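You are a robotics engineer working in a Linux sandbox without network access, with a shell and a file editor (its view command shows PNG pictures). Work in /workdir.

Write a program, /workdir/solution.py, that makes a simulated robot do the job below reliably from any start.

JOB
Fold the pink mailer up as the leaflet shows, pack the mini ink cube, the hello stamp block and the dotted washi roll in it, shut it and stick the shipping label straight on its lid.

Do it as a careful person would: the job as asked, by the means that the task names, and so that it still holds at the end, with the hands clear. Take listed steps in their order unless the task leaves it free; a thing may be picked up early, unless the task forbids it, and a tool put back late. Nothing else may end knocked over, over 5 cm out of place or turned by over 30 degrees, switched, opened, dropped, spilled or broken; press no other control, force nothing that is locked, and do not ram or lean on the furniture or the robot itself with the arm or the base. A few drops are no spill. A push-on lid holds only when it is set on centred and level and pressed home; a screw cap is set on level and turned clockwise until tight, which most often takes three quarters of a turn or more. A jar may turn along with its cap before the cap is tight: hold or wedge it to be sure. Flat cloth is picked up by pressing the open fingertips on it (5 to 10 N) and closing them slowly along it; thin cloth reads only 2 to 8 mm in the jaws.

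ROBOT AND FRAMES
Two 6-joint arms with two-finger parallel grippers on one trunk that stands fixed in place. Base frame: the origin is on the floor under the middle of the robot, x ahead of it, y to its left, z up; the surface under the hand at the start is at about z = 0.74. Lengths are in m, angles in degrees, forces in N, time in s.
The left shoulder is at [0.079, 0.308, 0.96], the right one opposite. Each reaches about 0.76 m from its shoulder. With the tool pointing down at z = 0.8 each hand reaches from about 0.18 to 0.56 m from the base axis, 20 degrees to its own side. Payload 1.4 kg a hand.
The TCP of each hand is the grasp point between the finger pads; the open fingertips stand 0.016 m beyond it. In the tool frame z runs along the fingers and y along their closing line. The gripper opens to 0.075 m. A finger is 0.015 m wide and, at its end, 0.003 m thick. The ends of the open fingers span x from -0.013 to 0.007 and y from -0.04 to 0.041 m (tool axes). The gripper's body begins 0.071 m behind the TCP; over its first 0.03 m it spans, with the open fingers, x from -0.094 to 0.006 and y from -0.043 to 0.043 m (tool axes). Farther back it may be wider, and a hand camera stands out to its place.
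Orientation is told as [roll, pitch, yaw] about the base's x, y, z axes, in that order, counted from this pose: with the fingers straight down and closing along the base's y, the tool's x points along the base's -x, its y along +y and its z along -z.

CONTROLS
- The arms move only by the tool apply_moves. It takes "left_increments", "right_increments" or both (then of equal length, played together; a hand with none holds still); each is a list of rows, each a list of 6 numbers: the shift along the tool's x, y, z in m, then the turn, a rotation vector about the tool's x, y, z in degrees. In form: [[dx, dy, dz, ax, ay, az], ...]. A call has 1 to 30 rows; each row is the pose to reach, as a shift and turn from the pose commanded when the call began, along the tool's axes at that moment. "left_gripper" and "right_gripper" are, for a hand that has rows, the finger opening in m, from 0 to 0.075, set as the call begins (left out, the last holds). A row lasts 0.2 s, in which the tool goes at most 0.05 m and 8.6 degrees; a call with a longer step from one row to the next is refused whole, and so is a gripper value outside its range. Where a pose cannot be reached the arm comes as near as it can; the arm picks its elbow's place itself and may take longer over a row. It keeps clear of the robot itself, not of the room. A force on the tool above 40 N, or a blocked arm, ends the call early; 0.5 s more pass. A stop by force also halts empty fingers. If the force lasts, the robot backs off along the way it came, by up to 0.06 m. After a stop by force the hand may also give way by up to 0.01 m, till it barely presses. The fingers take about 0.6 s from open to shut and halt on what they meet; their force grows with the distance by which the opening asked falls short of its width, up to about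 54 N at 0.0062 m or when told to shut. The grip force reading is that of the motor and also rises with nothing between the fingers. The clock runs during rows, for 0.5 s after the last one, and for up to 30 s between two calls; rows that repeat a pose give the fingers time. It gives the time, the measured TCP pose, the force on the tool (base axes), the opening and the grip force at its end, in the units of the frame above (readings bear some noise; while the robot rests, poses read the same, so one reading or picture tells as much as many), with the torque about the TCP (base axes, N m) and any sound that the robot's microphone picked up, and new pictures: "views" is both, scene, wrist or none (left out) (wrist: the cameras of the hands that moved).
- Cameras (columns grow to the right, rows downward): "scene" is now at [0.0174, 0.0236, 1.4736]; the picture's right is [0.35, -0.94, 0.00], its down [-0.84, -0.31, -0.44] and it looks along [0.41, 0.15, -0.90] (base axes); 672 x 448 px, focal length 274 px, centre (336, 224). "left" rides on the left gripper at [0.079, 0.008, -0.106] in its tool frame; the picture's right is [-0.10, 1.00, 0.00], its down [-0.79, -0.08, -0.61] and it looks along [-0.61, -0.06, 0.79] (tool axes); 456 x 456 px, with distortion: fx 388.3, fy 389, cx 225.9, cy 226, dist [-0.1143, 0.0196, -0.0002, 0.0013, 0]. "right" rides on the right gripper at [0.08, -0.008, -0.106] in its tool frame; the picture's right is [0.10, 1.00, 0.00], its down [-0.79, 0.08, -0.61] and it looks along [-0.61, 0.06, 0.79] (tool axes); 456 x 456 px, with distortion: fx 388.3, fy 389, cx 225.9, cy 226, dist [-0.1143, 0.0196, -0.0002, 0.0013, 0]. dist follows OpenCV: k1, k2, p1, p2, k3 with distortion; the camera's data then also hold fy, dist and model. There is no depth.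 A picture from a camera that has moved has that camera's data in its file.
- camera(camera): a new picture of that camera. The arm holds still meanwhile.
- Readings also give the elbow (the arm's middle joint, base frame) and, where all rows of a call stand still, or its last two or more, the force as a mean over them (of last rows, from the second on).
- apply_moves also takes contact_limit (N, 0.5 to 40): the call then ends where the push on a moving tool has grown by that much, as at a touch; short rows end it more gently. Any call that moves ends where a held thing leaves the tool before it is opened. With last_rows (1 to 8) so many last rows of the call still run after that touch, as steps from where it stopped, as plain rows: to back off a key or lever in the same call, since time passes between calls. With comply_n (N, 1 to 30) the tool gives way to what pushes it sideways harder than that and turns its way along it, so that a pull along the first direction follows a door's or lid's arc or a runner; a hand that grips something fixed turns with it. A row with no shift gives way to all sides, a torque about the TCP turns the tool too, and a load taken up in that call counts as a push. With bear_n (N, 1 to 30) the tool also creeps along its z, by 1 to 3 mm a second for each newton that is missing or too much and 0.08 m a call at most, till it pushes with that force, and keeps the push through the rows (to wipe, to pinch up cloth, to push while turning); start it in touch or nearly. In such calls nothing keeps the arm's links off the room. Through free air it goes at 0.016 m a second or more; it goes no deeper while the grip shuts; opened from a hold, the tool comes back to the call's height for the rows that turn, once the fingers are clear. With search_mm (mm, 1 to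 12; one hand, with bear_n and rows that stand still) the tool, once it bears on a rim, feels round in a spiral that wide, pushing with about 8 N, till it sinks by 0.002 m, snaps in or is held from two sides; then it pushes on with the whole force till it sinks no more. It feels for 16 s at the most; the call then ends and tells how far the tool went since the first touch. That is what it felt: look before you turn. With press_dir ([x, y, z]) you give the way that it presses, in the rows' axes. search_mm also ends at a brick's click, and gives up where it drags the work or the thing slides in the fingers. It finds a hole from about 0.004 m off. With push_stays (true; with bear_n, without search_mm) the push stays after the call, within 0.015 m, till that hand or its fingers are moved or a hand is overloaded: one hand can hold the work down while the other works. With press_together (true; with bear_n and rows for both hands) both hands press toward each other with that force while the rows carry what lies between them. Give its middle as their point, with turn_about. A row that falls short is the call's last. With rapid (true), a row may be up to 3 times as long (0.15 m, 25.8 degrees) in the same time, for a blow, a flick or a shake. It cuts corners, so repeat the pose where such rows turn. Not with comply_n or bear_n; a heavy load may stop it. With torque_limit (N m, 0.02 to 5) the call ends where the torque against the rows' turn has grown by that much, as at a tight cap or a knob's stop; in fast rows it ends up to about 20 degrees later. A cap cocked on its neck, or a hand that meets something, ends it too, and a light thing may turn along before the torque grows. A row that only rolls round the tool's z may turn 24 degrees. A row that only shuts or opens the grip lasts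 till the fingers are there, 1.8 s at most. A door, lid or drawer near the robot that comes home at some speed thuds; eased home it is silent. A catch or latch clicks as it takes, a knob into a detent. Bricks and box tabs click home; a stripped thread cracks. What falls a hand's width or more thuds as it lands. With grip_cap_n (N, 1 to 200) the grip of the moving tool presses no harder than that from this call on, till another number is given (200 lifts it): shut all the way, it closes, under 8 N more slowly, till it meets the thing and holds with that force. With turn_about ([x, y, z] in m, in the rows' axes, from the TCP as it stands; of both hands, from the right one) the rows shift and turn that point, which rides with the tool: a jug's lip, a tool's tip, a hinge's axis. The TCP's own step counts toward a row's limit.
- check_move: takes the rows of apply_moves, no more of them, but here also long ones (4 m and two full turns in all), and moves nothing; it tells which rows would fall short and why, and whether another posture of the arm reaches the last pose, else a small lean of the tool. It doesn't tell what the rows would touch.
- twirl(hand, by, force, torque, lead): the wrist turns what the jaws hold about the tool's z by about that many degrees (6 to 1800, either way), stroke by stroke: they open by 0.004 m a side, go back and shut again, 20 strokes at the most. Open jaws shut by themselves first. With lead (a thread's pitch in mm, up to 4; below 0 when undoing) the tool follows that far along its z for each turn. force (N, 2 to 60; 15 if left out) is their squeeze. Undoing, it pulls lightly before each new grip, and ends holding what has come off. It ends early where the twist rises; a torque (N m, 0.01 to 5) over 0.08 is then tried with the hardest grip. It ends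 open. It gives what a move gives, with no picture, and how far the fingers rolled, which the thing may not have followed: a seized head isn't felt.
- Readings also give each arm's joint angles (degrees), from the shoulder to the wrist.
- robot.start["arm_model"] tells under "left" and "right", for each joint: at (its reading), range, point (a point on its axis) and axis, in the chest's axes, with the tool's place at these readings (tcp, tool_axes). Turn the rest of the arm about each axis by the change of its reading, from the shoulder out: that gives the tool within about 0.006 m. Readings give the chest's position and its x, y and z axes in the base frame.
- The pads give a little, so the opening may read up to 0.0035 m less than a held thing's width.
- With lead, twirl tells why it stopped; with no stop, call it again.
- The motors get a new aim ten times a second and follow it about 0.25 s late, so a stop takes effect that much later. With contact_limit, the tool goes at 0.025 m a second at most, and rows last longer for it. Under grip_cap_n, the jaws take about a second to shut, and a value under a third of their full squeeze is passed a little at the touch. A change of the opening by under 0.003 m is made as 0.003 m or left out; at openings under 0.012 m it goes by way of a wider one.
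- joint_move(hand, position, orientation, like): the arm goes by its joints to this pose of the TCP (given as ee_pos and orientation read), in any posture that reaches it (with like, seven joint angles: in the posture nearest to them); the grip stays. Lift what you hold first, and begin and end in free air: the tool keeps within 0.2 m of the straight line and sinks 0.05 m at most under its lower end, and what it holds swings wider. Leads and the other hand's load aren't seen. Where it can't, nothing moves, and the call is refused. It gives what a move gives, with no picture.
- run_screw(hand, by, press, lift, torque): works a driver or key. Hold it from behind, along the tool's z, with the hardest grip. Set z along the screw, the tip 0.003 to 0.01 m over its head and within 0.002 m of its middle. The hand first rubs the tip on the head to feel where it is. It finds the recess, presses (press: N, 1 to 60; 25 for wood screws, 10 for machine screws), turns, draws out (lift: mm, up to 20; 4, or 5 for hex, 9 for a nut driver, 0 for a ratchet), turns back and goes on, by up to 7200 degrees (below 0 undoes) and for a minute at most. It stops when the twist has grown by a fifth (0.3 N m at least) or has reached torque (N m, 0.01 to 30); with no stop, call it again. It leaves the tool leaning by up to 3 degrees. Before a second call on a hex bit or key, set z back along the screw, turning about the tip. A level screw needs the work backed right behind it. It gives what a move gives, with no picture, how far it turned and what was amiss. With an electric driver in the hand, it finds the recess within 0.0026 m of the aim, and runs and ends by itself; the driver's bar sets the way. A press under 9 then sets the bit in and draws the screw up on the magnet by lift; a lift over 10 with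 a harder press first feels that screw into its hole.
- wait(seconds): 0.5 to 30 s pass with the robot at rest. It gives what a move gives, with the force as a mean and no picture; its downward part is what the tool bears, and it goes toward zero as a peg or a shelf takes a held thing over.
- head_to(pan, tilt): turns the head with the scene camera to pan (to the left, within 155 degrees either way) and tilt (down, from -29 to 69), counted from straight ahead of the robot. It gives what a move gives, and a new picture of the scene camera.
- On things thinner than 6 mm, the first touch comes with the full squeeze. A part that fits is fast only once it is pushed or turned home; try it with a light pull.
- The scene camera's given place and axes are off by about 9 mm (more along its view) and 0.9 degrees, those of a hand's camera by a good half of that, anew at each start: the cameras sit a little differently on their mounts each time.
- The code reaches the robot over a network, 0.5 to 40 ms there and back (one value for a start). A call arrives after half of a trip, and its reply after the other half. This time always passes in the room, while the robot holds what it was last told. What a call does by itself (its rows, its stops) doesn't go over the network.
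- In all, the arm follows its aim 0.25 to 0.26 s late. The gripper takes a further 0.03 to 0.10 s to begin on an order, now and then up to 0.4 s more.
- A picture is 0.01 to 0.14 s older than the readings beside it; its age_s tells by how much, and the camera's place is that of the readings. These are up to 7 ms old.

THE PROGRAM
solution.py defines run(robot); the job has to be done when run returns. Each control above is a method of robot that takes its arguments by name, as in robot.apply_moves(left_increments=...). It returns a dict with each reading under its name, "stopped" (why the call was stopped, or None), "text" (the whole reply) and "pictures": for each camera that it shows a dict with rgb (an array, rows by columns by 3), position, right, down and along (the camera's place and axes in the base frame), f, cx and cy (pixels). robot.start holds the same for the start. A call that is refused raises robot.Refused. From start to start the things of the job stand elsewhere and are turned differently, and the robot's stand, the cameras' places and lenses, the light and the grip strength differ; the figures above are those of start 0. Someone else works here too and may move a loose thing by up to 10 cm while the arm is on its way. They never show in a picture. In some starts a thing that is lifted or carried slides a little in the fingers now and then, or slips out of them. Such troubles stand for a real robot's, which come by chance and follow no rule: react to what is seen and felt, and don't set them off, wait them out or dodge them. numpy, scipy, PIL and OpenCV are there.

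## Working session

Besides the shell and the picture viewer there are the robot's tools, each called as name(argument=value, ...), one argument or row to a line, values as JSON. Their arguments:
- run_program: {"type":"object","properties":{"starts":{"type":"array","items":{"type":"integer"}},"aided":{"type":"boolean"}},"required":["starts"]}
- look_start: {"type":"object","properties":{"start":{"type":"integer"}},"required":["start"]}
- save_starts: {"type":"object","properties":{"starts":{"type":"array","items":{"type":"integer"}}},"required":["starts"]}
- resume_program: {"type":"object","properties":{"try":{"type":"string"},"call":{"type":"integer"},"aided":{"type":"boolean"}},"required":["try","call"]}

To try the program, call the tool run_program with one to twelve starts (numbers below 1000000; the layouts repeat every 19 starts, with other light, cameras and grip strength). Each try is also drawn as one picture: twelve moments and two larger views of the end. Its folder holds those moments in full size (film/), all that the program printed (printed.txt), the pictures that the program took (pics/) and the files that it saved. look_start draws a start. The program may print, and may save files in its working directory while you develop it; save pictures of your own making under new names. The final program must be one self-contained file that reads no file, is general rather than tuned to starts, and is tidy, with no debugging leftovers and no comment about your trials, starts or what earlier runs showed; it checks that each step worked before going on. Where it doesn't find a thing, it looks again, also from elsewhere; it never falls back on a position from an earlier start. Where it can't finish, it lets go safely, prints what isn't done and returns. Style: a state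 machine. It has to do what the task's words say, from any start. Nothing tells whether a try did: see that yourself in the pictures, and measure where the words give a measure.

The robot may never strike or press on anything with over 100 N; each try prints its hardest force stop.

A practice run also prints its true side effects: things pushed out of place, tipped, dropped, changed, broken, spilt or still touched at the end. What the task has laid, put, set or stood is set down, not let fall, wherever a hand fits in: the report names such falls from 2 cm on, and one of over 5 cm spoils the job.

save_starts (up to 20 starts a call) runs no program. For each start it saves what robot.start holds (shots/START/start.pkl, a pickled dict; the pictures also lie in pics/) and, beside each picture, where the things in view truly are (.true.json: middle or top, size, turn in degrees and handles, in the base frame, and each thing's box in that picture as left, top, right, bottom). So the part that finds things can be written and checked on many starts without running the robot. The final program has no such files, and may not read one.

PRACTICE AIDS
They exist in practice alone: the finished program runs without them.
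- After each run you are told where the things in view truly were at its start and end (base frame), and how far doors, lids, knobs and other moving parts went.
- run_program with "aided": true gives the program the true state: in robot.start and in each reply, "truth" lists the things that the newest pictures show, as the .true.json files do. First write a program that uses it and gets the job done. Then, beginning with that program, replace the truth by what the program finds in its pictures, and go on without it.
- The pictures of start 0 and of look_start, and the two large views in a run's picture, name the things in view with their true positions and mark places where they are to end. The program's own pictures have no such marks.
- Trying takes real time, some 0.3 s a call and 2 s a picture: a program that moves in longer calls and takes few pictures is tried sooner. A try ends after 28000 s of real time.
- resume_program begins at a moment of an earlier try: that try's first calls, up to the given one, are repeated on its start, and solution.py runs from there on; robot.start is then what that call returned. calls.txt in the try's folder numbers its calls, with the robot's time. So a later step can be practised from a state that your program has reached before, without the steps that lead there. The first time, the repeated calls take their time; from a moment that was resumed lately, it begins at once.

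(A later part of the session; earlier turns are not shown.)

```bash
cd /workdir && cat src/40_tracker.py src/35_things.py; cat dev/lg; ls; ls tries 2>/dev/null | tail -3
```

```text
# ---------------------------------------------------------------------------------------------
# One estimate of the arms' errors, the cameras' mounts and the mailer's pose and folds

ARM_AT = {"left": 0, "right": 29}  # 17 kinematic errors, 6 of the camera's mount, 6 of momentary slack
SCENE_AT, BOX_AT, CREASE_AT = 58, 64, 70
ARM_SPREAD = [6, 5, 4, 0.4, 0.5, 0.5, 0.4, 0.4, 0.5, 2, 2, 2.5] + [0.55] * 5 + [5] * 3 + [0.4] * 3
SLACK = vec(0.06, 0.05, 0.03, 0.08, 0.05, 0.05)
FINGERTIP_CORNERS = np.array([(6, 39.0, -1.1), (6, -39.0, -1.1)])


class Edges:
    """Points on the mailer's rim with the places where one picture shows them."""

    def __init__(self, view, panel, local, normal, target, found, expected):
        self.view, self.expected = view, (found | expected).sum()
        self.panel, self.local, self.normal, self.target = panel[found], local[found], normal[found], target[found]
        self.miss = np.zeros(found.sum())


class Tracker:
    NAMES = list(PANELS)
    MOVED_BY = np.array([[crease in lineage(name) for crease in CREASES] for name in PANELS])

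    def __init__(self):
        spread = (ARM_SPREAD + list(SLACK)) * 2 + [6, 6, 10, 0.8, 0.8, 0.8] + [0.01] * (6 + len(CREASES))
        self.state = np.zeros(len(spread))
        self.cover = np.diag(np.square(spread))
        for at in ARM_AT.values():
            self.state[at + 4] = -1.0
        self.edges = []

    # -- what is known

    @property
    def box(self):
        x = self.state[BOX_AT:BOX_AT + 6]
        return frame(x[:3], turn((x[3], x[4], 0)) @ turn(x[5] * EZ))

    @property
    def angles(self):
        return dict(zip(CREASES, self.state[CREASE_AT:]))

    def panels(self):
        return folded(self.box, self.angles)

    def errors(self, hand):
        return self.state[ARM_AT[hand]:ARM_AT[hand] + 17]

    def chain(self, hand, view):
        slack = self.state[ARM_AT[hand] + 23:ARM_AT[hand] + 29]
        return true_chain(hand, view.joints[hand] + slack, self.errors(hand), view.swings[hand])

    def aim(self, view):
        """Gives the view its true pose; returns the camera's motion per unit of each unknown."""
        spin, slide = np.zeros((2, len(self.state), 3))

        def turns(index, axes, points):
            spin[index:index + len(axes)] = np.radians(axes)
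            slide[index:index + len(axes)] = np.cross(points, np.radians(axes))

        if view.name == "scene":
            at, mount = SCENE_AT, view.given
        else:
            at, chain = ARM_AT[view.name], self.chain(view.name, view)
            slide[at:at + 3], slide[at + 12:at + 17] = np.eye(3), chain.ways
            turns(at + 3, np.eye(3), chain.points[0])
            turns(at + 6, chain.axes, chain.points)
            turns(at + 23, chain.axes, chain.points)
            at, mount = at + 17, chain.pose @ CAMERA_MOUNT[view.name]
        view.pose = mount @ frame(self.state[at:at + 3], turn(self.state[at + 3:at + 6]))
        slide[at:at + 3] = mount[:3, :3].T
        turns(at + 3, mount[:3, :3].T, view.pose[:3, 3])
        return spin, slide

    def robot_mask(self, view):
        lumps = [lump for hand in HANDS for lump in arm_lumps(hand, self.chain(hand, view), view.gaps[hand])]
        return view.mask_of(lumps + [lattice(*BASE_PLATE)], 2 if view.name == "scene" else 5)

    # -- what may have changed

    def reset(self, index, value, spread):
        self.state[index] = value
        self.cover[index, :] = self.cover[:, index] = 0
        self.cover[index, index] = np.square(spread)

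    def put_box(self, x, y, yaw, shift, twist):
        self.reset(BOX_AT + np.arange(6), (x, y, 0, 0, 0, yaw), (shift, shift, 0.01, 0.01, 0.01, twist))

    def loosen(self, shift, twist):
        index = BOX_AT + np.array([0, 1, 5])
        self.cover[index, index] += np.square([shift, shift, twist])
        index = np.arange(CREASE_AT, len(self.state))
        self.cover[index, index] += np.where(np.abs(self.state[index]) > 5, 3.0, 0.5) ** 2

    def expect(self, crease, angle=None, spread=10.0):
        index = CREASE_AT + CREASES.index(crease)
        self.reset(index, self.state[index] if angle is None else angle, spread)

    # -- what the pictures add

    def evidence(self, view, tint="pink"):
        """1 where the picture shows the colour, -1 where it shows another, 0 where the robot is in the way."""
        return (2 * view.tinted(tint) - 1) * (1 - self.robot_mask(view))

    def misfit(self, view):
        """The share of the mailer in sight that the picture does not show where it is believed to be."""
        seen = view.read(cv2.dilate(self.evidence(view), np.ones((3, 3))), card_points(self.panels()))
        return (seen < -0.5).sum() / max((np.abs(seen) > 0.5).sum(), 1)

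    def find_box(self, view, guess, reach, twist):
        """Searches widely for where the mailer, folded as it is, covers the most pink."""
        points, image = card_points(folded(np.eye(4), self.angles))[::7], np.minimum(self.evidence(view), 0.5)
        for shift, angle, blur in ((16, 10, 3), (5, 3, 1.2), (1.5, 1, 0.8)):
            soft = cv2.GaussianBlur(image, (0, 0), blur)
            guess = best_plan(lambda plans: view.read(soft, spread_out(points, plans)).sum(axis=1),
                              guess, reach, shift, twist, angle)
            reach, twist = shift, angle
        self.put_box(*guess, 5, 3)

    def find_angle(self, views, crease):
        """Searches all of a crease's range for where its panels account best for the pink in the pictures."""
        moved = [name for name in PANELS if crease in lineage(name)]
        others = [place(pose, np.c_[PANELS[name].outline, np.ones(len(PANELS[name].outline))])
                  for name, pose in self.panels().items() if name not in moved]
        angles = np.arange(-6.0, 130.0, 2.0)
        points = np.array([card_points(folded(self.box, {**self.angles, crease: angle}), moved) for angle in angles])
        score = -np.abs(angles - self.angles[crease]) / 400
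        for view in views:
            image = np.minimum(self.evidence(view), 1.0 - view.mask_of(others, 1))
            score += view.read(image, points).mean(axis=1)
        self.expect(crease, angles[score.argmax()], 5)

    def find_edges(self, view, images, reach):
        """Searches across each visible piece of rim for the step from card to what lies behind it."""
        red, tint, hidden = images
        poses, eye = self.panels(), view.pose[:3, 3]
        parts = []
        for number, (name, pose) in enumerate(poses.items()):
            rim = RIMS[name]
            face = CARD if place(inverse(pose), eye)[2] > 0 else 0.0
            local = np.c_[rim[:, :2], np.full(len(rim), face)]
            points = place(pose, local)
            parts.append((np.full(len(rim), number), local, points, rim[:, 2:] @ pose[:3, :2].T,
                          np.tile(pose[:3, 2], (len(rim), 1))))
        panel, local, points, outward, facing = (np.concatenate(part) for part in zip(*parts))
        pixels = view.project(points)
        along = unit(view.project(points + np.cross(facing, outward)) - pixels)
        normal = np.c_[along[:, 1], -along[:, 0]]
        normal *= np.sign(((view.project(points + outward) - pixels) * normal).sum(axis=1))[:, None]
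        square = np.abs((unit(points - eye) * facing).sum(axis=1))
        keep = np.flatnonzero(view.inside(pixels, 5) & (square > 0.1) & (sample(hidden, pixels, 0) == 0))
        if len(keep):
            beside = eye + view.rays(pixels[keep] + 3 * normal[keep])
            keep = keep[np.isinf(first_hit(poses, eye, beside))]
        panel, local, pixels, normal = panel[keep], local[keep], pixels[keep], normal[keep]

        steps = np.arange(-reach - 4, reach + 4.1, 0.5)
        line = pixels[:, None] + steps[None, :, None] * normal[:, None]
        light, colour, blocked = sample(red, line), sample(tint, line), sample(hidden, line, 0)
        drop = (light[:, 6:-10] - light[:, 10:-6]) / (light[:, :-16] + 20)
        plausible = (colour[:, :-16] > 0.05) & (colour[:, 16:] < -0.08) & (blocked[:, 8:-8] == 0)
        score = drop * plausible * np.exp(-0.5 * (steps[8:-8] / reach) ** 2)
        score[:, [0, -1]] = 0
        rows, best = np.arange(len(score)), np.clip(score.argmax(axis=1), 1, score.shape[1] - 2)
        before, peak, after = (drop[rows, best + k] for k in (-1, 0, 1))
        offset = steps[8:-8][best] + 0.25 * np.clip((before - after) / np.minimum(before - 2 * peak + after, -1e-5), -2, 2)
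        return Edges(view, panel, local, normal, pixels + offset[:, None] * normal, score[rows, best] > 0.08,
                     np.abs(colour[:, -1]) > 0.09)

    def rows_for(self, view, points, normal, target):
        """Misses along the normals in pixels, and their slopes for motions of the camera and of the points."""
        spin, slide = self.aim(view)
        pixels = view.project(points)
        slope = np.stack([((view.project(points + 0.1 * e) - pixels) * normal).sum(axis=1) / 0.1 for e in np.eye(3)], 1)
        moment = np.cross(points, slope)
        return ((target - pixels) * normal).sum(axis=1), -(slope @ slide.T + moment @ spin.T), slope, moment

    def edge_rows(self, edges):
        poses = self.panels()
        stack = np.array(list(poses.values()))[edges.panel]
        points = np.einsum("nij,nj->ni", stack[:, :3, :3], edges.local) + stack[:, :3, 3]
        edges.miss, rows, slope, moment = self.rows_for(edges.view, points, edges.normal, edges.target)
        axes = np.radians([EX, EY, EZ] + [poses[name][:3, :3] @ PANELS[name].axis for name in CREASES])
        pivots = [self.box[:3, 3]] * 3 + [place(poses[name], PANELS[name].pivot) for name in CREASES]
        rows[:, BOX_AT:BOX_AT + 3] = slope
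        rows[:, BOX_AT + 3:] = moment @ axes.T + slope @ np.cross(pivots, axes).T
        rows[:, CREASE_AT:] *= self.MOVED_BY[edges.panel]
        return rows

    def update(self, views, reaches=(20, 12, 7, 4, 3)):
        """Fits all unknowns to the pictures, searching ever nearer to where the edges are expected."""
        for at in ARM_AT.values():
            self.reset(at + 23 + np.arange(6), 0, SLACK)
        before, firmness = self.state.copy(), np.linalg.inv(self.cover)
        images = [(view.colours(0.7)[..., 0], redness(view.colours(1.0))) for view in views]
        for reach in reaches:
            self.edges = []
            for view, image in zip(views, images):
                self.aim(view)
                span = max(3, reach // 3) if view.name == "scene" else reach
                self.edges.append(self.find_edges(view, (*image, self.robot_mask(view)), span))
            for _ in range(3):
                weight, pull = firmness.copy(), firmness @ (before - self.state)
                for edges in self.edges:
                    if len(edges.miss):
                        rows = self.edge_rows(edges)
                        noise = max(0.6, reach / (15 if edges.view.name == "scene" else 5))
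                        trust = 1 / (8 * (noise ** 2 + edges.miss ** 2))
                        weight += rows.T @ (rows * trust[:, None])
                        pull += rows.T @ (trust * edges.miss)
                self.state += np.linalg.solve(weight, pull)
        self.cover = np.linalg.inv(weight)
        for view in views:
            self.aim(view)

    def fit_fingertips(self, view, pixels):
        """Ties a hand's camera to its fingers."""
        before, firmness = self.state.copy(), np.linalg.inv(self.cover)
        at = ARM_AT[view.name] + 17
        for _ in range(3):
            points = np.repeat(place(self.chain(view.name, view).pose, FINGERTIP_CORNERS), 2, axis=0)
            miss, rows, _, _ = self.rows_for(view, points, np.tile(np.eye(2), (2, 1)), np.repeat(pixels, 2, axis=0))
            rows[:, :at] = rows[:, at + 6:] = 0
            weight = firmness + rows.T @ rows / 0.6 ** 2
            self.state += np.linalg.solve(weight, firmness @ (before - self.state) + rows.T @ miss / 0.6 ** 2)
        self.cover = np.linalg.inv(weight)

    def agreement(self):
        """The share of the rim in sight that the last pictures showed in its place."""
        shown = sum((np.abs(edges.miss) < (1.2 if edges.view.name == "scene" else 3)).sum() for edges in self.edges)
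        return shown / max(sum(edges.expected for edges in self.edges), 20)


# ---------------------------------------------------------------------------------------------
# The other things, and finding them

MAT = vec(210, 400)  # half its depth and width


def spread_out(points, plans):
    """The points of a thing for each (x, y, yaw) of it."""
    flat = np.outer(np.exp(1j * np.radians(plans[:, 2])), points[:, 0] + 1j * points[:, 1])
    heights = np.broadcast_to(points[:, 2], flat.shape)
    return np.stack([flat.real + plans[:, :1], flat.imag + plans[:, 1:2], heights], axis=-1)


def best_plan(score, guess, reach, shift, twist, angle):
    """The best (x, y, yaw) within reach and twist of a guess, in steps of shift and angle."""
    shifts = np.arange(-np.ceil(reach / shift), np.ceil(reach / shift) + 1) * shift
    plans = guess + lattice(shifts, shifts, np.arange(-np.ceil(twist / angle), np.ceil(twist / angle) + 1) * angle)
    return plans[np.concatenate([score(part) for part in np.array_split(plans, len(plans) // 1000 + 1)]).argmax()]


def border(half, grow, height, count=12):
    """Points round a rectangle, each moved outward by grow."""
    run = np.linspace(-0.85, 0.85, count)
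    return np.vstack([lattice(run * half[0], vec(1, -1) * (half[1] + grow), [height]),
                      lattice(vec(1, -1) * (half[0] + grow), run * half[1], [height])])


def find_mat(view, image):
    """The mat's pose, x away from the robot, from the evidence of green in a picture; or None."""
    ground = lattice(range(0, 800, 10), range(-700, 700, 10), [0])
    green = ground[view.read(image, ground) > 0.5]
    if len(green) < 500:
        return None
    guess, reach, twist = vec(*np.median(green, axis=0)), 200, 80
    for shift, angle in ((25, 5), (6, 1), (1.5, 0.3)):
        inner, outer = (np.vstack([border(MAT, sign * k * shift, 0, 20) for k in (1, 2)]) for sign in (-1, 1))
        guess = best_plan(lambda plans: np.minimum(view.read(image, spread_out(inner, plans)),
                                                   -view.read(image, spread_out(outer, plans))).sum(axis=1),
                          guess, reach, shift, twist, angle)
        reach, twist = shift, angle
    return lying(*guess)


class Thing:
    """A thing with a flat top of one colour. Its pose lies under its middle, x along its length."""

    def __init__(self, name, tint, size, symmetry):
        self.name, self.tint, self.symmetry = name, tint, symmetry
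        self.half, self.height = vec(*size[:2]) / 2, size[2]
        self.radius = self.half[0] if symmetry < 90 else norm(self.half)
        self.pose = None

    def outline(self, grow, height):
        if self.symmetry >= 90:
            return border(self.half, grow, height)
        angles = np.arange(0, 360, 7.5)
        return np.c_[(self.radius + grow) * cos(angles), (self.radius + grow) * sin(angles), np.full(48, height)]

    def points(self):
        return place(self.pose, np.vstack([self.outline(grow, self.height - drop)[::2]
                                           for grow, drop in ((1, 0), (1, 10), (-10, 0))]))

    def spot(self, view, hidden, mat, level):
        """Roughly where on the mat the picture shows a patch of the thing's colour, or None."""
        xs, ys = (np.arange(-half - 10, half + 10, 2.0) for half in MAT)
        points = place(mat, lattice(xs, ys, [level + self.height])).reshape(len(xs), len(ys), 3)
        share = cv2.GaussianBlur(view.read(view.tinted(self.tint) * (1 - hidden), points), (0, 0), self.half[1] / 3,
                                 borderType=cv2.BORDER_CONSTANT)
        around = cv2.blur(view.read(view.tinted("black") if self.tint == "white" else
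                                    view.tinted("green") + view.tinted("pink"), points), (60, 60))
        share *= np.clip(around / 0.4, 0, 1) ** 2
        return points.reshape(-1, 3)[share.argmax()] if share.max() > (0.45 if self.tint == "white" else 0.12) else None

    def find(self, view, hidden, mat, level=0.0):
        """Fits the outline of the thing's top to a picture. Tells whether it is there."""
        spot = self.spot(view, hidden, mat, level)
        if spot is None:
            return False
        red, green, _ = cv2.split(np.sqrt(view.colours(0.8)))
        pixel, shown = norm(spot - view.pose[:3, 3]) / view.focal[0], 1.0 - hidden

        def contrast(plans, width):
            inner, outer = (spread_out(self.outline(sign * width, spot[2]), plans) for sign in (-1, 1))
            steps = [view.read(image, inner) - view.read(image, outer) for image in (red, green)]
            return np.tanh(np.hypot(*steps) / 5) * view.read(shown, inner) * view.read(shown, outer)

        plan, reach, twist = vec(*spot[:2], plan_of(mat)[2]), self.radius * 0.6, self.symmetry / 2
        for shift, angle in ((2.0, 5.0), (0.6, 1.5), (0.2, 0.4)):
            plan = best_plan(lambda plans: contrast(plans, max(shift, pixel)).sum(axis=1), plan, reach, shift, twist, angle)
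            reach, twist = shift, angle
        found = (contrast(plan[None], 1.5 * max(1.0, pixel)) > 0.2).mean() > 0.6
        if found:
            self.pose = lying(*plan, level)
        return found


class Item(Thing):
    """A thing to pack, with its place in the mailer and the hand's lean that gets it there past the lid."""

    def __init__(self, name, tint, size, symmetry, berth, lean):
        super().__init__(name, tint, size, symmetry)
        self.berth, self.lean = frame((*berth, CARD)), lean

    def grasp(self, side, lean):
        """The hand's pose in the item's frame, across its width."""
        return lying(0, 0, side) @ stance((3, 0, 3 + 6 * abs(sin(lean))), 180, (lean, 180))


#!/bin/bash
# lg [RUN] [FROM TO] : log lines of calls FROM..TO;  without a range: states and troubles
d=$( [ -n "$1" ] && ls -d /workdir/runs/$(printf %03d $((10#$1)))_* || /workdir/dev/last )
if [ -z "$2" ]; then grep -E '^(==|!!)|Error' $d/log.txt | sed -E 's/^== //; s/ (left|right) f0//; s/ t=([0-9]+)[.0-9]*//' | tr '\n' ';' | cut -c1-1500; echo; tail -1 $d/log.txt | cut -c1-330
else awk -v a=$2 -v b=${3:-99999} '{ if (match($0,/^\[[0-9]+\]/)) n=substr($0,2,RLENGTH-2)+0; if (n>=a && n<=b) print }' $d/log.txt | grep -E "${G:-.}" | cut -c1-${W:-200}; fi
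dev
old
pics
runs
shots
solution.py
src
start0
tmp
```

```bash
cd /workdir && W=220 dev/lg 66 58 90; grep -n "def pry_lid" -A32 dev/strokes.py | head -80
```

```text
[58] look rs box [352.2   1.4   0.4] T352,1,1 agr 0.90/419 
[59] hold_floor/press_on r[-1 -43 6] e[-1 -0.8 -2.1] F[-0 -1 1] g56.0 
[60] settle/settle r[-1 -42 8] e[-1.2 -0.1 -0.2] F[0 0 -0] g56.0 
[61] settle/settle r[-0 -42 8] e[-0.2 0.5 -0.3] F[-0 -0 0] g56.0 
[62] hold_floor/press_on r[-1 -42 6] e[-1.1 -0.2 2.9] F[1 1 -5] g56.0 back:0 rfe:0
[63] hold_floor/press_on r[-4 -43 3] e[-4.4 -0.6 0.2] F[1 1 -23] g56.0 
[65] travel/travel l[222 45 28] e[1.7 -0.7 2.1] F[0 0 -0] g59.8 
[67] look ls box [352.2   1.4   0.3] T352,1,1 agr 0.95/315 
[68] raise_lid/pry_lid l[221 45 8] e[0.6 0.2 1.5] F[0 0 -0] g59.8 
[69] raise_lid/pry_lid l[219 42 6] e[-0.8 1.6 0.1] F[0 -1 -1] g59.8 
[70] raise_lid/pry_lid l[219 36 6] e[-1.1 -2.3 0.6] F[0 -5 -1] g60.2 flap:0 lw:0 :T352,1,0
[71] raise_lid/pry_lid l[165 35 129] e[0.7 -3 0.4] F[-1 -5 1] g60.2 back:40 lid:12
[73] raise_lid/pry_lid l[207 48 56] e[-2.9 0.1 -5.5] F[-0 0 1] g59.8 back:15 lid:0 :T353,1,0
[74] raise_lid/pry_lid l[208 59 97] e[-1.7 0.7 -4.4] F[-0 -0 1] g59.8 
[77] look lrs box [353.    1.   -0.2] T353,1,0 agr 0.63/289 back=15(15) lt=-1 li=-1
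[78] travel/travel l[175 137 118] e[-1.7 1 -3.6] F[0 -1 0] g19.6 rw:0
[79] travel/travel l[176 136 19] e[-0.9 0.4 1.7] F[1 -1 -1] g0.0 
[81] look ls box [353.    1.1  -0.2] T353,1,0 agr 0.63/253 back=15(15) lt=-1 li=-1
[82] swing_lid/get_behind_lid l[176 104 11] e[-1.6 0.4 -0.2] F[0 0 -0] g0.0 
[83] raise_lid/swing_lid l[92 110 105] e[6.1 7.2 -12.7] F[-1 -0 3] g0.0 back:60 lw:26
[84] raise_lid/swing_lid l[170 113 45] e[1.2 9.1 -2.7] F[1 -2 -0] g0.0 back:20 lw:13
[85] raise_lid/swing_lid l[168 141 53] e[-0.9 1.7 -4.5] F[-0 -0 1] g0.0 back:21 lw:10
[88] look lrs box [353.1   0.8  -0.2] T353,1,0 agr 0.56/297 back=22~2(21) lt=-1 li=-1 lw=-0(10)
[88] look lrs box [353.6  -2.1  -0.4] T353,1,0 agr 0.57/304 back=24(21) lt=-1 li=-1 lw=0(10)
!! raise_lid: the mailer does not look as expected
== 88 END raise_lid t=139.0
[89] end  front:0 back:21 lbe:0 lw:10 ro:0 rfe:0 rbe:0 :T353,1,0 teal:595,262,9,91 tan:514,273,9,81 purple:395,386,8,137 white:446,-313,75,-89
```

```bash
cd /workdir && ls dev dev/*.py | head -80; grep -ln "pry" dev/*.py old/* 2>/dev/null; ls runs | tail -5; ls runs/067_start1 runs/067_start1/film | head -70
```

```text
dev/build.py
dev/cam0.py
dev/dry.py
dev/e1.py
dev/e2.py
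dev/e3.py
dev/e3_full.py
dev/e4.py
dev/e5.py
dev/e6.py
dev/e7.py
dev/e_back.py
dev/e_ear.py
dev/e_front.py
dev/geo.py
dev/harness.py
dev/kin.py
dev/lay.py
dev/lib.py
dev/lib0.py
dev/mont.py
dev/opt.py
dev/opt2.py
dev/plan.py
dev/strokes.py
dev/tab.py
dev/top.py

dev:
build.py
cam0.py
dry.py
e1.py
e2.py
e3.py
e3_full.py
e4.py
e5.py
e6.py
e7.py
e_back.py
e_ear.py
e_front.py
geo.py
harness.py
kin.py
last
lay.py
lg
lib.py
lib0.py
mont.py
opt.py
opt2.py
plan.py
py
strokes.py
tab.py
top.py
dev/e3_full.py
dev/lib.py
dev/strokes.py
063_start1
064_start1
065_start1
066_start1
067_start1
runs/067_start1:
c0000.pkl
c0005.pkl
c0036.pkl
c0058.pkl
c0082.pkl
calls.txt
f0005purple.pkl
f0005tan.pkl
f0005teal.pkl
f0005white.pkl
f0036purple.pkl
f0036tan.pkl
f0036teal.pkl
f0036white.pkl
f0037teal.pkl
f0039teal.pkl
f0058teal.pkl
film
film.png
log.txt
moves.pkl
o0005s.jpg
o0021l.jpg
o0034r.jpg
o0036s.jpg
o0062r.jpg
o0062s.jpg
o0072l.jpg
o0072s.jpg
o0082l.jpg
o0082r.jpg
o0082s.jpg
pics
printed.txt
solution.py
u0005.pkl
u0021.pkl
u0034.pkl
u0036.pkl
u0062.pkl
u0072.pkl
u0082.pkl

runs/067_start1/film:
00_0s.png
01_7s.png
02_20s.png
03_39s.png
04_54s.png
05_68s.png
06_79s.png
07_92s.png
08_103s.png
09_111s.png
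10_126s.png
11_126s.png
```

```bash
cd /workdir && grep -n "def .*pry\|def .*lid\|def .*back" dev/strokes.py dev/e*.py; sed -n 1,80p dev/e_back.py; sed -n 72,80p runs/067_start1/calls.txt | cut -c1-400
```

```text
dev/strokes.py:27:def back_ear(h,e0,w0):
dev/strokes.py:36:def nudge_back(h,a=90):
dev/strokes.py:95:def back_pry(h):
dev/strokes.py:107:def back_raise(h):
dev/strokes.py:114:def back_over(h,a,f,first):
dev/strokes.py:154:    def pt(l,f): return on('flap',(204.2+r,y,0),back=90,lid=l,flap=f)
def padpose(p,az,g,lean,tilt,cam=90):
    s=about(vec(*p),tilt*vec(-sin(az),cos(az),0))@stance(p,az+cam,lean,az+cam)
    k=-np.sign(s[:3,1]@vec(cos(az),sin(az),0))
    return s@frame((-6*(lean>0),k*g/2,0))
def main(robot):
    j=restore(robot); b=j.body; tr=j.tracker; B=tr.box; b.view('scene')
    b.move('right',b.goal('right'),push=(0,0,-22))
    def P(a,out=0,dz=0): 
        return B@padpose((51.5+163*cos(a),67.4+out,163*sin(a)+dz),90,60,max(25,a),6)
    F=lambda a,n,t:(-t*sin(a),-n,t*cos(a))
    for N in(5.5,6.5,5):
        b.move('left',P(0,8,18),gap=60); b.move('left',P(0,7,1),speed=40); b.move('left',P(0,3,0),speed=20,push=F(0,.5,-1))
        b.move('left',P(0,0,0),push=F(0,N,-.7)); b.view('left'); log(f'N{N}:')
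        A=list(range(4,49,4))
        b.move('left',*[P(a) for a in A],speed=60,push=[F(a,N,1) for a in A]); st(j,'top',['left']); b.note(j.robot.wait(seconds=1.5)); st(j,'held',[])
        A=list(range(44,19,-4)); b.move('left',*[P(a) for a in A],P(20,10),speed=60,push=[F(a,N*(a-20)/28,0) for a in A]); st(j,'rest',[])
        if ang('back')>8: break
    b.move('left',P(20,20,40),gap=0)
    def Q(a,r,y,lean,tilt,az=10,off=3,drop=0): return B@padpose((51.5+r*cos(a)+off*sin(a),y,1.35+r*sin(a)-off*cos(a)-drop),az,0,lean,tilt)
    E=lambda a:Q(a,140,82,45,10,10,3,20)
    b.move('left',shifted(E(10),vec(8,0,70)),shifted(E(10),vec(8,0,0))); b.move('left',E(10),push=(-3,-.5,0)); A=range(15,101,5); b.move('left',*[E(a) for a in A],speed=65,push=[(-np.interp(a,(30,60),(3,1)),0,0) for a in A]); st(j,'100',['left'])
    b.move('left',*[E(a) for a in range(90,39,-10)]); st(j,'rest',[]); sync(j,'left','right','scene'); B=tr.box
    H=lambda z:B@stance((-5,-150,z),-90,35,-90)
    b.move('right',shifted(b.goal('right'),25*EZ),H(25),gap=75); b.move('right',H(5),speed=40); b.move('right',H(3),push=(0,0,-14)); checkpoint(j,'back45'); b.view('scene')
    b.move('left',*[E(a) for a in range(50,101,10)],*[Q(a,120,80,45,5) for a in(110,120,130,138)]); st(j,'138',['left'])
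    b.move('left',Q(138,90,60,35,0,0),Q(138,44,40,20,10,0)); st(j,'slid',['left'])
    for a,f in((142,6),(147,10),(152,14),(157,18),(160,22)):
        b.move('left',Q(a,44,40,20,10,0),push=(-f*sin(a)*.7,0,f*cos(a))); st(j,f'f{f} {b.reply["left_wrist_force"]}',['left'])
    b.note(j.robot.wait(seconds=8)); st(j,'8s',['left']); sync(j,'left','right','scene')
    b.move('left',Q(140,44,40,20,10,0)); st(j,'140',['left'])
    b.move('left',*[Q(a,44,40,20,10,0,3+(140-a)*.5) for a in range(130,69,-10)]); st(j,'off',['left']); sync(j,'left','right','scene'); checkpoint(j,'back')
72 114.6 s camera
73 115.9 s apply_moves
74 116.6 s apply_moves
75 117.3 s apply_moves
76 120.3 s apply_moves
77 122.3 s wait
78 124.6 s apply_moves
79 125.9 s apply_moves
80 125.9 s camera
```

View /workdir/runs/067_start1/o0072l.jpg

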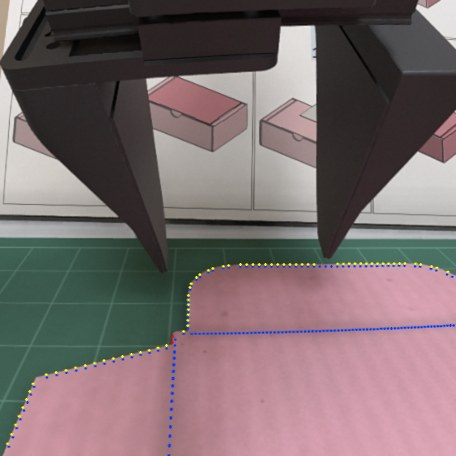

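```bash
cd /workdir && cat dev/py dev/build.py; cat > dev/mv.py <<'E'
"""mv.py RUN FROM TO [x,y,z] : a tool point's place per move"""
import sys,glob,pickle
from lib import *
def moves(d):
    f=open(d+'/moves.pkl','rb')
    while True:
        try: yield pickle.load(f)
        except EOFError: return
def rundir(r): return glob.glob('/workdir/runs/%03d_*'%int(r))[0]
def tracker_at(d,n):
    fs=sorted(glob.glob(d+'/u*.pkl')); fs=[f for f in fs if int(f[-8:-4])<=n] or fs[:1]
    return unplain(pickle.load(open(fs[-1],'rb'))['post'])
if __name__=='__main__':
    d=rundir(sys.argv[1]); at=vec(*map(float,sys.argv[4].split(','))) if len(sys.argv)>4 else vec(0,0,0)
    for n,w,h,a,q,wf in moves(d):
        if int(sys.argv[2])<=n<=int(sys.argv[3]):
            a=unplain(a); tr=tracker_at(d,n); B=inverse(tr.box); tq=(a.goal+a.give()-q)/JOINT_GIVE
            P=true_chain(h,q-JOINT_FLEX*tq,tr.errors(h),a.heading[0]).pose; Gp=true_chain(h,a.goal,tr.errors(h)).pose
            print(n,w,h,place(B@P,at),place(B@Gp,at),'dq',(q-a.goal).round(2),'hd',a.heading,wf)
E
dev/build.py lib; dev/py dev/mv.py 66 68 71 6,30,0; dev/py dev/mv.py 67 73 76 6,30,0
```

```text
#!/bin/bash
OMP_NUM_THREADS=1 OPENBLAS_NUM_THREADS=1 PYTHONPATH=/workdir/dev:$PYTHONPATH exec python "$@"
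#!/usr/bin/env python3
"""build.py final | lib | dev [until=a,b] [fail=N] [from=RUN:CALL] [exp=FILE]"""
import sys,glob,base64,zlib
src=''.join(open(f).read() for f in sorted(glob.glob('/workdir/src/*.py'))); o=dict(a.split('=') for a in sys.argv[2:])
if sys.argv[1]!='final':
    src+=open('/workdir/dev/harness.py').read()
    open('/workdir/dev/lib.py','w').write(src)
    if sys.argv[1]=='lib': sys.exit()
    ck=None
    if 'from' in o:
        r,c=o['from'].split(':'); ck=base64.b85encode(zlib.compress(open(glob.glob(f'/workdir/runs/{int(r):03d}_*/c{int(c):04d}.pkl')[0],'rb').read()))
    src+='\nRESUME=%r\nUNTIL=%r\nMAXFAIL=%s\n'%(ck,o.get('until','').split(','),o.get('fail',99))+(open(o['exp']).read() if 'exp' in o else '')
compile(src,'solution.py','exec'); open('/workdir/solution.py','w').write(src.rstrip()+'\n')
73 raise_lid/pry_lid left [214.9  75.1   2.8] [214.5  74.4   1. ] dq [ 0.2 -0.3  0.3 -0.1  0.4 -0. ] hd [ 1.   1.   1.  -1.   0.9  1. ] [5.0, -1.4, 1.0]
74 raise_lid/pry_lid left [213.3  73.4   0.9] [214.5  70.4   0. ] dq [ 0.1 -0.6  1.  -0.3  0.5  0. ] hd [ 1.  1. -1.  1.  1.  1.] [-8.0, 4.8, 2.4]
75 raise_lid/pry_lid left [212.5  65.4   2.3] [214.5  67.4   0. ] dq [ 0.4 -0.7  0.8 -0.4 -0.7  0.1] hd [ 1.  1. -1.  1.  1.  1.] [0.0, 5.6, 0.4]
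76 raise_lid/pry_lid left [158.1  22.7 132.8] [160.6  67.4 121.1] dq [ 2.2 -0.5 -0.5 -4.  -5.7  1.6] hd [ 1.  -1.   1.  -1.   1.  -0.2] [5.0, -4.6, -0.2]Traceback (most recent call last):
  File "/workdir/dev/mv.py", line 15, in <module>
    for n,w,h,a,q,wf in moves(d):
                        ~~~~~^^^
  File "/workdir/dev/mv.py", line 5, in moves
    f=open(d+'/moves.pkl','rb')
FileNotFoundError: [Errno 2] No such file or directory: '/workdir/runs/066_start1/moves.pkl'
```

```bash
cd /workdir && python - <<'E'
import re
p='src/58_strokes.py'; s=open(p).read()
s=s.replace("""push=push(0, 0.5, -1))
    hand.go(pose(0), push=push(0, force, -0.7))""","""push=push(0, 1, -2.5))
    hand.go(pose(0), push=push(0, force, -2.5))""")
s=s.replace("""push=(0, -0.5, -1))
    hand.go(at_flat_ear(0), push=(0, -force, -0.7))""","""push=(0, -1, -2.5))
    hand.go(at_flat_ear(0), push=(0, -force, -2.5))""")
s=s.replace("""speed=20, push=(0, -0.5, -1))
        hand.go(at_side_flap((195, 0.5)), push=(0, -push, -1))""","""speed=20, push=(0, -1, -2.5))
        hand.go(at_side_flap((195, 0.5)), push=(0, -push, -2.5))""")
open(p,'w').write(s)
E
dev/build.py dev fail=2 from=67:58
```

```text
(no output)
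```

resume_program(
  try="067_start1",
  call=58,
  aided=true,
)

```text
start 1: the program ran to its end; ended at 327 s after 159 calls; force stops 0; side effects: km box front is still touched; km box left inner is still touched; picture: runs/068_start1/film.png
truly, at the start (base frame, m): pink mailer middle [0.352, 0.001, 0.75], turned -89.0 degrees; mini ink cube middle [0.571, 0.204, 0.758], turned 100.0 degrees; pink mailer inside top [0.356, 0.001, 0.752], turned -89.0 degrees; hello stamp block middle [0.514, 0.273, 0.758], turned 81.0 degrees; dotted washi roll middle [0.395, 0.386, 0.757], turned 137.0 degrees; shipping label middle [0.446, -0.313, 0.824], turned -89.0 degrees; pink mailer right front ear middle [0.277, -0.102, 0.75], turned to -0.0 degrees (shut 90.0, open 0.0); pink mailer front wall middle [0.274, 0.0, 0.75], turned to 0.0 degrees (shut 90.0, open 0.0); pink mailer right outer wall middle [0.353, -0.109, 0.75], turned to 0.0 degrees (shut 90.0, open 0.0); pink mailer right wall top middle [0.354, -0.139, 0.75], turned to -0.0 degrees (shut 90.0, open 0.0); pink mailer right inner wall middle [0.354, -0.168, 0.75], turned to -0.0 degrees (shut 90.0, open 0.0); pink mailer right back ear middle [0.43, -0.1, 0.75], turned to 0.0 degrees (shut 90.0, open 0.0); pink mailer left front ear middle [0.274, 0.102, 0.75], turned to -0.0 degrees (shut 90.0, open 0.0); pink mailer back wall middle [0.43, 0.002, 0.75], turned to -0.0 degrees (shut 90.0, open 0.0); green project mat middle [0.427, 0.002, 0.744], turned -89.0 degrees; pink mailer left inner wall middle [0.35, 0.17, 0.75], turned to -0.0 degrees (shut 90.0, open 0.0)
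truly, at the end (base frame, m): pink mailer middle [0.368, 0.003, 0.75], turned -86.0 degrees; mini ink cube middle [0.593, 0.262, 0.758], turned 90.0 degrees; pink mailer inside top [0.372, 0.003, 0.752], turned -86.0 degrees; hello stamp block middle [0.514, 0.273, 0.758], turned 81.0 degrees; dotted washi roll middle [0.395, 0.386, 0.757], turned 137.0 degrees; shipping label middle [0.447, -0.313, 0.824], turned -89.0 degrees; pink mailer left inner wall middle [0.357, 0.171, 0.75], turned to 0.1 degrees (shut 90.0, open 0.0); pink mailer left wall top middle [0.359, 0.142, 0.75], turned to -0.1 degrees (shut 90.0, open 0.0); pink mailer front wall middle [0.301, -0.002, 0.771], turned to 51.1 degrees (shut 90.0, open 0.0); pink mailer right front ear middle [0.308, -0.104, 0.77], turned to 0.1 degrees (shut 90.0, open 0.0); pink mailer left outer wall middle [0.361, 0.113, 0.75], turned to -0.0 degrees (shut 90.0, open 0.0); pink mailer left front ear middle [0.313, 0.079, 0.784], turned to 90.2 degrees (shut 90.0, open 0.0); pink mailer right outer wall middle [0.376, -0.107, 0.751], turned to 0.0 degrees (shut 90.0, open 0.0); pink mailer left back ear middle [0.394, 0.083, 0.777], turned to 94.1 degrees (shut 90.0, open 0.0); pink mailer back wall middle [0.421, 0.006, 0.777], turned to 87.1 degrees (shut 90.0, open 0.0); pink mailer left lid wing middle [0.418, 0.097, 0.854], turned to 0.3 degrees (shut 90.0, open 0.0)
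truly, parts that move: pink mailer right front ear turns from 90 (shut) to 0 (open) degrees: -0 at the start, -0 to 0.1 on the way, 0.1 at the end; pink mailer front wall turns from 90 (shut) to 0 (open) degrees: 0 at the start, 0 to 58.7 on the way, 51.1 at the end; pink mailer right outer wall turns from 90 (shut) to 0 (open) degrees: 0 at the start, 0 to 0.2 on the way, 0 at the end; pink mailer right wall top turns from 90 (shut) to 0 (open) degrees: -0 at the start, -0.3 to -0 on the way, -0.3 at the end; pink mailer right inner wall turns from 90 (shut) to 0 (open) degrees: -0 at the start, -0 to 0.3 on the way, 0.3 at the end; pink mailer right back ear turns from 90 (shut) to 0 (open) degrees: 0 at the start, -11.9 to 0 on the way, -11.9 at the end; pink mailer left front ear turns from 90 (shut) to 0 (open) degrees: -0 at the start, -0 to 154.8 on the way, 90.2 at the end; pink mailer back wall turns from 90 (shut) to 0 (open) degrees: -0 at the start, -0 to 148.4 on the way, 87.1 at the end
stand_back: the back wall does not stand
stand_front: the front wall is not in the fingers
```

```bash
cd /workdir && dev/lg 68; W=170 dev/lg 68 73 300 | grep -v settle/settle
```

```text
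58 raise_lid;93 square_up;93 stand_ear;114 lift_front;130 stand_back;!! stand_back: the back wall does not stand;160 stand_back left f1;175 first_back_ear;195 stand_front;!! stand_front: the front wall is not in the fingers;216 END stand_front;

[217] end  front:51 back:87 li:0 lfe:90 lbe:94 lw:0 ro:0 rfe:0 rbe:-12 :T368,3,4 teal:593,262,9,90 tan:514,273,9,81 white:447,-313,75,-89
[73] raise_lid/pry_lid l[220 46 7] e[0.5 1.6 0.4] F[0 -0 -0] g59.8 
[74] raise_lid/pry_lid l[220 46 7] e[0.2 4.9 1.3] F[0 -2 -3] g59.8 
[75] raise_lid/pry_lid l[218 37 7] e[-1.5 -0.8 1.4] F[1 -5 -3] g60.2 flap:0 lw:0
[76] raise_lid/pry_lid l[166 34 130] e[1.7 -3.8 1.6] F[-1 -5 1] g60.2 back:40 lid:12 :T353,0,0
[78] raise_lid/pry_lid l[209 49 59] e[-1.2 1.2 -2.2] F[-0 -0 0] g59.8 back:15 lid:0
[79] raise_lid/pry_lid l[208 58 99] e[-1.9 0.5 -2.9] F[-0 -0 0] g59.8 
[82] look lrs box [353.    0.4  -0.7] T353,0,0 agr 0.87 27/65/231 back=15(15) lt=-1 li=-1
[83] travel/travel l[222 146 117] e[-1.9 1.1 -4.1] F[0 -1 0] g0.0 
[84] travel/travel l[224 85 24] e[-0.9 0.3 1.4] F[0 -0 -0] g0.0 
[86] look ls box [352.9   0.5  -0.7] T353,0,0 agr 0.91 0/254 back=15(15) lt=-1 li=-1
[87] swing_lid/get_behind_lid l[224 53 18] e[-0.9 0.4 0.9] F[0 -0 -0] g0.0 
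[88] raise_lid/swing_lid l[101 63 152] e[4.8 10.4 -13.2] F[-1 -2 2] g0.0 back:69 lid:10
[89] raise_lid/swing_lid l[219 64 70] e[7.4 10.4 1.1] F[-0 -2 -1] g0.0 back:26 lid:0
[90] raise_lid/swing_lid l[210 89 75] e[-1.3 1.2 -3.8] F[-0 -0 0] g0.0 
[93] look lrs box [353.    0.4  -0.6] T353,0,0 agr 0.87 1/67/253 back=27(26) lo=-1 lt=-1 li=-1
== 93 square_up left f0 t=141.6
== 93 stand_ear left f0 t=141.6
[94] travel/travel l[210 89 95] e[-1.6 1.1 -4.6] F[-0 -0 1] g0.0 
[95] travel/travel l[-72 139 98] e[-0.1 1.2 -0.9] F[0 -0 1] g0.0 lo:1
[96] travel/travel l[-74 139 29] e[-2.2 0.9 -0.9] F[0 0 1] g0.0 lo:0
[98] look ls box [353.5   0.3  -0.8] T353,0,0 agr 0.90 76/139 back=27~3(26) lt=-1(-0) li=-1(-0) lfe=1(0)
[99] stand_ear/pry_front_ear l[-75 137 9] e[-2.8 0.6 -0.9] F[0 0 1] g0.0 
[100] stand_ear/pry_front_ear l[-74 137 1] e[-1.9 0.9 -0.1] F[0 0 0] g0.0 
[101] stand_ear/pry_front_ear l[-75 136 1] e[-2.7 4 0.9] F[0 -2 -3] g0.0 
[102] stand_ear/pry_front_ear l[-75 129 1] e[-3 -0.1 1.1] F[0 -4 -3] g0.0 
[103] stand_ear/pry_front_ear l[-75 105 43] e[-3.3 7.5 -0.8] F[0 -2 -1] g0.0 lfe:60
[104] stand_ear/pry_front_ear l[-70 136 31] e[1.5 0.6 -0.1] F[-0 -0 -0] g0.0 front:0 lfe:27
[107] look lrs box [353.2  -0.1  -0.8] T353,0,0 agr 0.83 77/79/136 back=28~4(26) lt=-1(-0) li=-1(-0) lfe=23(27)
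[108] stand_ear/stand_front_ear l[-71 57 16] e[0.8 3.3 -0.2] F[-0 -1 -0] g0.0 lfe:155
[110] stand_ear/stand_front_ear l[-73 98 27] e[-1 0.7 -0.1] F[-0 -0 -0] g0.0 lfe:92
[111] stand_ear/stand_front_ear l[-72 103 61] e[0.3 0.2 -1.7] F[-0 0 1] g0.0 
[114] look lrs box [353.    0.2  -0.5] T353,0,0 agr 0.82 138/83/162 back=29~4(26) lt=-1(-0) li=-1 lfe=123~4(92)
== 114 lift_front left f0 t=170.1
[115] travel/travel l[-83 81 65] e[-1.1 1.1 -0.6] F[0 0 0] g33.9 
[117] look ls box [352.7   0.2  -0.5] T353,0,0 agr 0.90 126/187 back=28~5(26) lo=1(0) li=-1 lfe=123~5(92)
[118] lift_front/lift_front_wall l[-83 79 34] e[-1 -0.8 -1.5] F[0 0 1] g33.9 
[122] lift_front_wall/pinch l[-83 80 37] e[-1.1 -0.2 1.4] F[0 0 -1] g2.4 lfe:90
[123] lift_front/lift_front_wall l[-28 81 36] e[-7.1 1.2 2.3] F[5 -0 -3] g2.8 front:59
[124] lift_front/lift_front_wall l[-40 81 43] e[3 1.2 -1.8] F[-0 -0 1] g2.8 front:40
[125] lift_front_wall/let_go l[-40 81 43] e[2.9 1.2 -2 ] F[-0 -0 1] g2.8 
[126] lift_front_wall/let_go l[-40 81 43] e[2.9 1.2 -2 ] F[-0 -0 1] g29.7 front:26
[127] lift_front_wall/let_go l[-44 81 89] e[-0.3 1.4 -1.3] F[0 -0 1] g29.7 
[130] look lrs box [352.5   1.4  -0.8] T353,0,0 agr 0.77 128/64/197 front=25(26) back=29~5(26) li=-1 lfe=123~5(90)
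== 130 stand_back left f0 t=186.9
[132] travel/travel l[0 224 125] e[0.3 -1 0.3] F[-0 0 -0] g74.9 
[133] travel/let_go r[-0 -44 6] e[-0.4 -2.7 2.5] F[1 2 -3] g56.0 
[134] travel/let_go r[1 -42 22] e[1.2 -0.7 -1.3] F[-0 -0 1] g56.0 
[136] travel/travel r[-13 -172 25] e[-1.3 0.2 -0.1] F[1 0 -1] g30.1 back:28
[138] look rs box [352.7   0.2  -0.5] T353,0,0 agr 0.85 73/319 front=25(26) back=27~2(28) lo=1(0) li=-1(-0) lfe=122~6
[139] hold_side_flap/press_on r[-16 -173 6] e[-3.5 -0.8 -1.5] F[1 1 -1] g30.1 back:24 ri:0 :T353,0,0 z1 t0
[143] hold_side_flap/press_on r[-14 -172 6] e[-1.9 -0.3 3.4] F[4 3 -10] g29.7 
[144] hold_side_flap/press_on r[-15 -173 3] e[-2.9 -1.3 0.4] F[2 1 -18] g29.7 
[145] travel/travel l[218 85 146] e[-1.1 -0.7 1 ] F[0 0 -0] g0.0 back:25 :T354,1,0 z1 t0
[146] travel/travel l[218 83 56] e[-1 -2.3 1.7] F[0 1 -0] g0.0 front:25 back:26
[148] look ls box [352.6   0.7  -0.6] T354,1,0 z1 t0 agr 0.89 0/317 front=25(25) back=27~2(26) lo=1 li=-1 lfe=122~6
[149] bend_back_wall_over/get_behind_lid l[220 54 48] e[0.6 0.3 -0.6] F[-0 1 0] g0.0 ro:0
[151] stand_back/bend_back_wall_over l[-56 49 122] e[4 -2.7 1.6] F[-0 1 0] g0.0 front:26 back:129 lid:8 rbe:-1 :T353,1,0 z1 t0
[152] stand_back/bend_back_wall_over l[30 38 48] e[0.5 -2 13.1] F[0 -3 -5] g0.0 front:28 back:123 lid:2 :T353,1,0
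[153] stand_back/bend_back_wall_over l[31 40 27] e[9.6 -0 0.1] F[-3 1 -6] g0.0 back:139 lbe:-4 rbe:-5
[155] stand_back/bend_back_wall_over l[61 41 47] e[2.9 0.9 -0.9] F[-1 -0 0] g0.0 front:26 back:88 lid:1 lbe:-1 :T353,1,0 z1 t0
[156] stand_back/bend_back_wall_over l[74 41 48] e[0.1 1 0 ] F[-0 -1 -0] g0.0 back:81 rbe:-1
[157] stand_back/bend_back_wall_over l[73 151 47] e[-1.1 0.8 -1.1] F[0 -1 0] g0.0 back:80 lt:0
[160] look lrs box [352.8   1.3  -0.4] T353,1,0 z1 t0 agr 0.86 90/46/350 front=25(26) back=79(80) lid=1 lfe=122~7 lbe=-4(-1) lw=1(0) ro=-1(0) rfe=1(0) rbe=-0(-1) rw=1~2
!! stand_back: the back wall does not stand
== 160 stand_back left f1 t=235.6
[161] travel/travel l[-2 226 124] e[-1.5 0.7 -1.3] F[0 0 1] g74.9 front:27 back:78 rw:0
[162] travel/travel l[115 85 164] e[-0.6 1 -1.4] F[0 -1 0] g0.0 front:26 back:80 :T354,1,0 z1 t0
[164] look ls box [352.9   1.4  -0.3] T354,1,0 z1 t0 agr 0.89 8/349 front=25(26) back=80(80) lid=1(1) lfe=122~7 lbe=-4(-1) lw=1(0) ro=-1(0) rfe=1(0) rbe=-0(-1) rw=1~2(0)
[165] bend_back_wall_over/get_behind_lid l[112 51 157] e[-2.8 -1.1 -2.5] F[0 1 1] g0.0 back:81
[166] stand_back/bend_back_wall_over l[-58 51 121] e[2.2 -1.3 0.5] F[-0 1 1] g0.0 back:133 lid:4 :T354,2,0 z1 t0
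[167] stand_back/bend_back_wall_over l[26 39 45] e[-2.9 -1 10.3] F[1 -2 -4] g0.0 front:28 back:127 lid:2 :T354,2,0
[168] stand_back/bend_back_wall_over l[17 39 36] e[-3 -0.9 11.2] F[-1 -2 -13] g0.0 back:142 lbe:-8
[170] stand_back/bend_back_wall_over l[58 39 47] e[0.1 -1.4 -0.8] F[-0 0 0] g0.0 front:26 back:91 lbe:-12 :T354,2,0 z1 t0 teal:593,262,9,90
[171] stand_back/bend_back_wall_over l[74 40 47] e[-0.3 0.3 -0.7] F[-0 -0 0] g0.0 back:88 rbe:-12
[172] stand_back/bend_back_wall_over l[74 150 46] e[-0.5 0.1 -2 ] F[0 -0 0] g0.0 back:89
[175] look lrs box [353.1   1.9  -0.3] T354,2,0 z1 t0 agr 0.79 66/45/341 front=24(26) back=87(89) lid=1 lfe=121~7 lbe=-4(-12) lw=1(0) ro=-1(0) rfe=1(0) rbe=-0(-12) rw=1
== 175 first_back_ear left f0 t=268.6
[176] travel/travel l[73 147 40] e[-0.7 0.2 -0.3] F[0 0 0] g0.0 
[178] look ls box [352.8   1.9  -0.3] T354,2,0 z1 t0 agr 0.83 57/343 front=25(26) back=87(89) lid=1 lfe=121~8 lbe=-4(-12) lw=1(0) ro=-1(0) rfe=1(0) rbe=-0(-12) rw=1
[179] tuck_back_ear/bend_far l[72 112 10] e[-2.4 0.3 0.4] F[0 0 -0] g0.0 
[180] tuck_back_ear/bend_far l[41 44 33] e[3.8 -3.2 3.3] F[1 0 0] g0.0 back:70 lid:1 lbe:158
[182] tuck_back_ear/bend_far l[58 153 39] e[-1.1 0.5 -1.6] F[0 -0 0] g0.0 back:69 lbe:94 white:447,-313,75,-89
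[185] look lrs box [353.5   2.3  -0.3] T354,2,0 z1 t0 agr 0.82 98/48/349 front=24(26) back=70(69) lid=2 lfe=121~7 lbe=107~5(94) lw=2(0) ro=-1(0) rfe=1(0) rbe=-1(-12) rw=2
[186] travel/travel l[142 84 149] e[-0.8 -0.4 -3.7] F[-0 1 1] g0.0 
[188] look ls box [353.4   2.5  -0.3] T354,2,0 z1 t0 agr 0.86 0/349 front=24(26) back=70(69) lid=2(1) lfe=121~8 lbe=107~6(94) lw=2(0) ro=-1(0) rfe=1(0) rbe=-1(-12) rw=2(0
[189] swing_lid/get_behind_lid l[143 52 148] e[0.7 -0.7 0.8] F[-0 1 0] g0.0 back:70
[190] first_back_ear/swing_lid l[42 52 166] e[2.7 0 -2.1] F[-0 1 1] g0.0 front:27 back:93 lid:5
[191] first_back_ear/swing_lid l[143 53 147] e[0.2 0.5 0.2] F[0 -1 -0] g0.0 back:88 lid:2 ro:0
[192] first_back_ear/swing_lid l[143 87 152] e[0.1 0 -4.9] F[-0 0 1] g0.0 back:87
[195] look lrs box [353.8   2.5  -0.3] T354,2,0 z1 t0 agr 0.83 0/48/363 front=24(27) back=87(87) lid=1(2) lfe=121~8 lbe=107~6(94) lw=2(0) ro=-1(0) rfe=1(0) rbe=-1(-12) rw
== 195 stand_front left f0 t=303.0
[196] travel/travel l[-11 171 178] e[0.9 -0.9 0.4] F[-0 1 0] g30.1 front:26
[197] travel/travel l[-14 173 23] e[-1.6 1 -2.2] F[-1 1 2] g30.1 front:27
[199] look ls box [353.8   3.1  -0.5] T354,2,0 z1 t0 agr 0.86 99/321 front=24(27) back=87(87) lid=1 lo=-1(0) lfe=121~8(90) lbe=108~7(94) lw=2 ro=-1(-0) rfe=1(0) rbe=-1(-1
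[200] hold_side_flap/press_on l[-15 172 7] e[-3 -0.4 -0.8] F[1 -0 -1] g30.1 front:26 back:89 ro:0 :T355,2,0 z1 t0
[204] hold_side_flap/press_on l[-13 172 7] e[-0.9 -0 4.1] F[3 -3 -10] g30.1 li:0
[205] hold_side_flap/press_on l[-13 175 5] e[-0.6 2.9 1.8] F[2 -3 -20] g30.1 
[206] travel/let_go r[-13 -173 7] e[0.6 1.8 3.5] F[2 1 -5] g30.1 
[207] travel/let_go r[-13 -175 24] e[0.1 -0.2 0.5] F[0 0 -1] g30.1 
[209] travel/travel r[-100 -41 56] e[0.4 -0.3 0.7] F[0 0 -1] g33.9 
[211] look rs box [353.3   3.3  -0.6] T355,2,0 z1 t0 agr 0.83 65/213 front=24(26) back=87(88) lid=1 lfe=120~9(90) lbe=108~8(94) lw=2(0) ro=-1(0) rfe=1(0) rbe=-1~2 rw=2(0)
[212] stand_front/raise_front_wall r[-107 -40 13] e[1.6 0.4 2.1] F[0 1 -2] g33.9 front:8 back:88
[213] stand_front/raise_front_wall r[-56 -41 36] e[-19.9 -0.5 -2.4] F[5 0 -1] g34.3 front:49 back:87 lid:1 :T366,3,3
[214] stand_front/raise_front_wall r[-61 -41 36] e[-13 0 1.9] F[3 2 -4] g11.9 front:54 :T368,3,4
[215] stand_front/raise_front_wall r[-63 -40 33] e[-11.2 0.1 7.4] F[4 5 -9] g12.6 front:51
[216] pinch_wall/pinch r[-63 -41 33] e[-11.3 0 7.5] F[4 5 -9] g12.6 
!! stand_front: the front wall is not in the fingers
== 216 END stand_front t=327.1
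[217] end  front:51 back:87 li:0 lfe:90 lbe:94 lw:0 ro:0 rfe:0 rbe:-12 :T368,3,4 teal:593,262,9,90 tan:514,273,9,81 white:447,-313,75,-89
```

```bash
cd /workdir && dev/py dev/mont.py 3 1 runs/068_start1/o0114{l,r,s}.jpg runs/068_start1/o0185{l,r,s}.jpg
```

```text
(912, 1368, 3)
```

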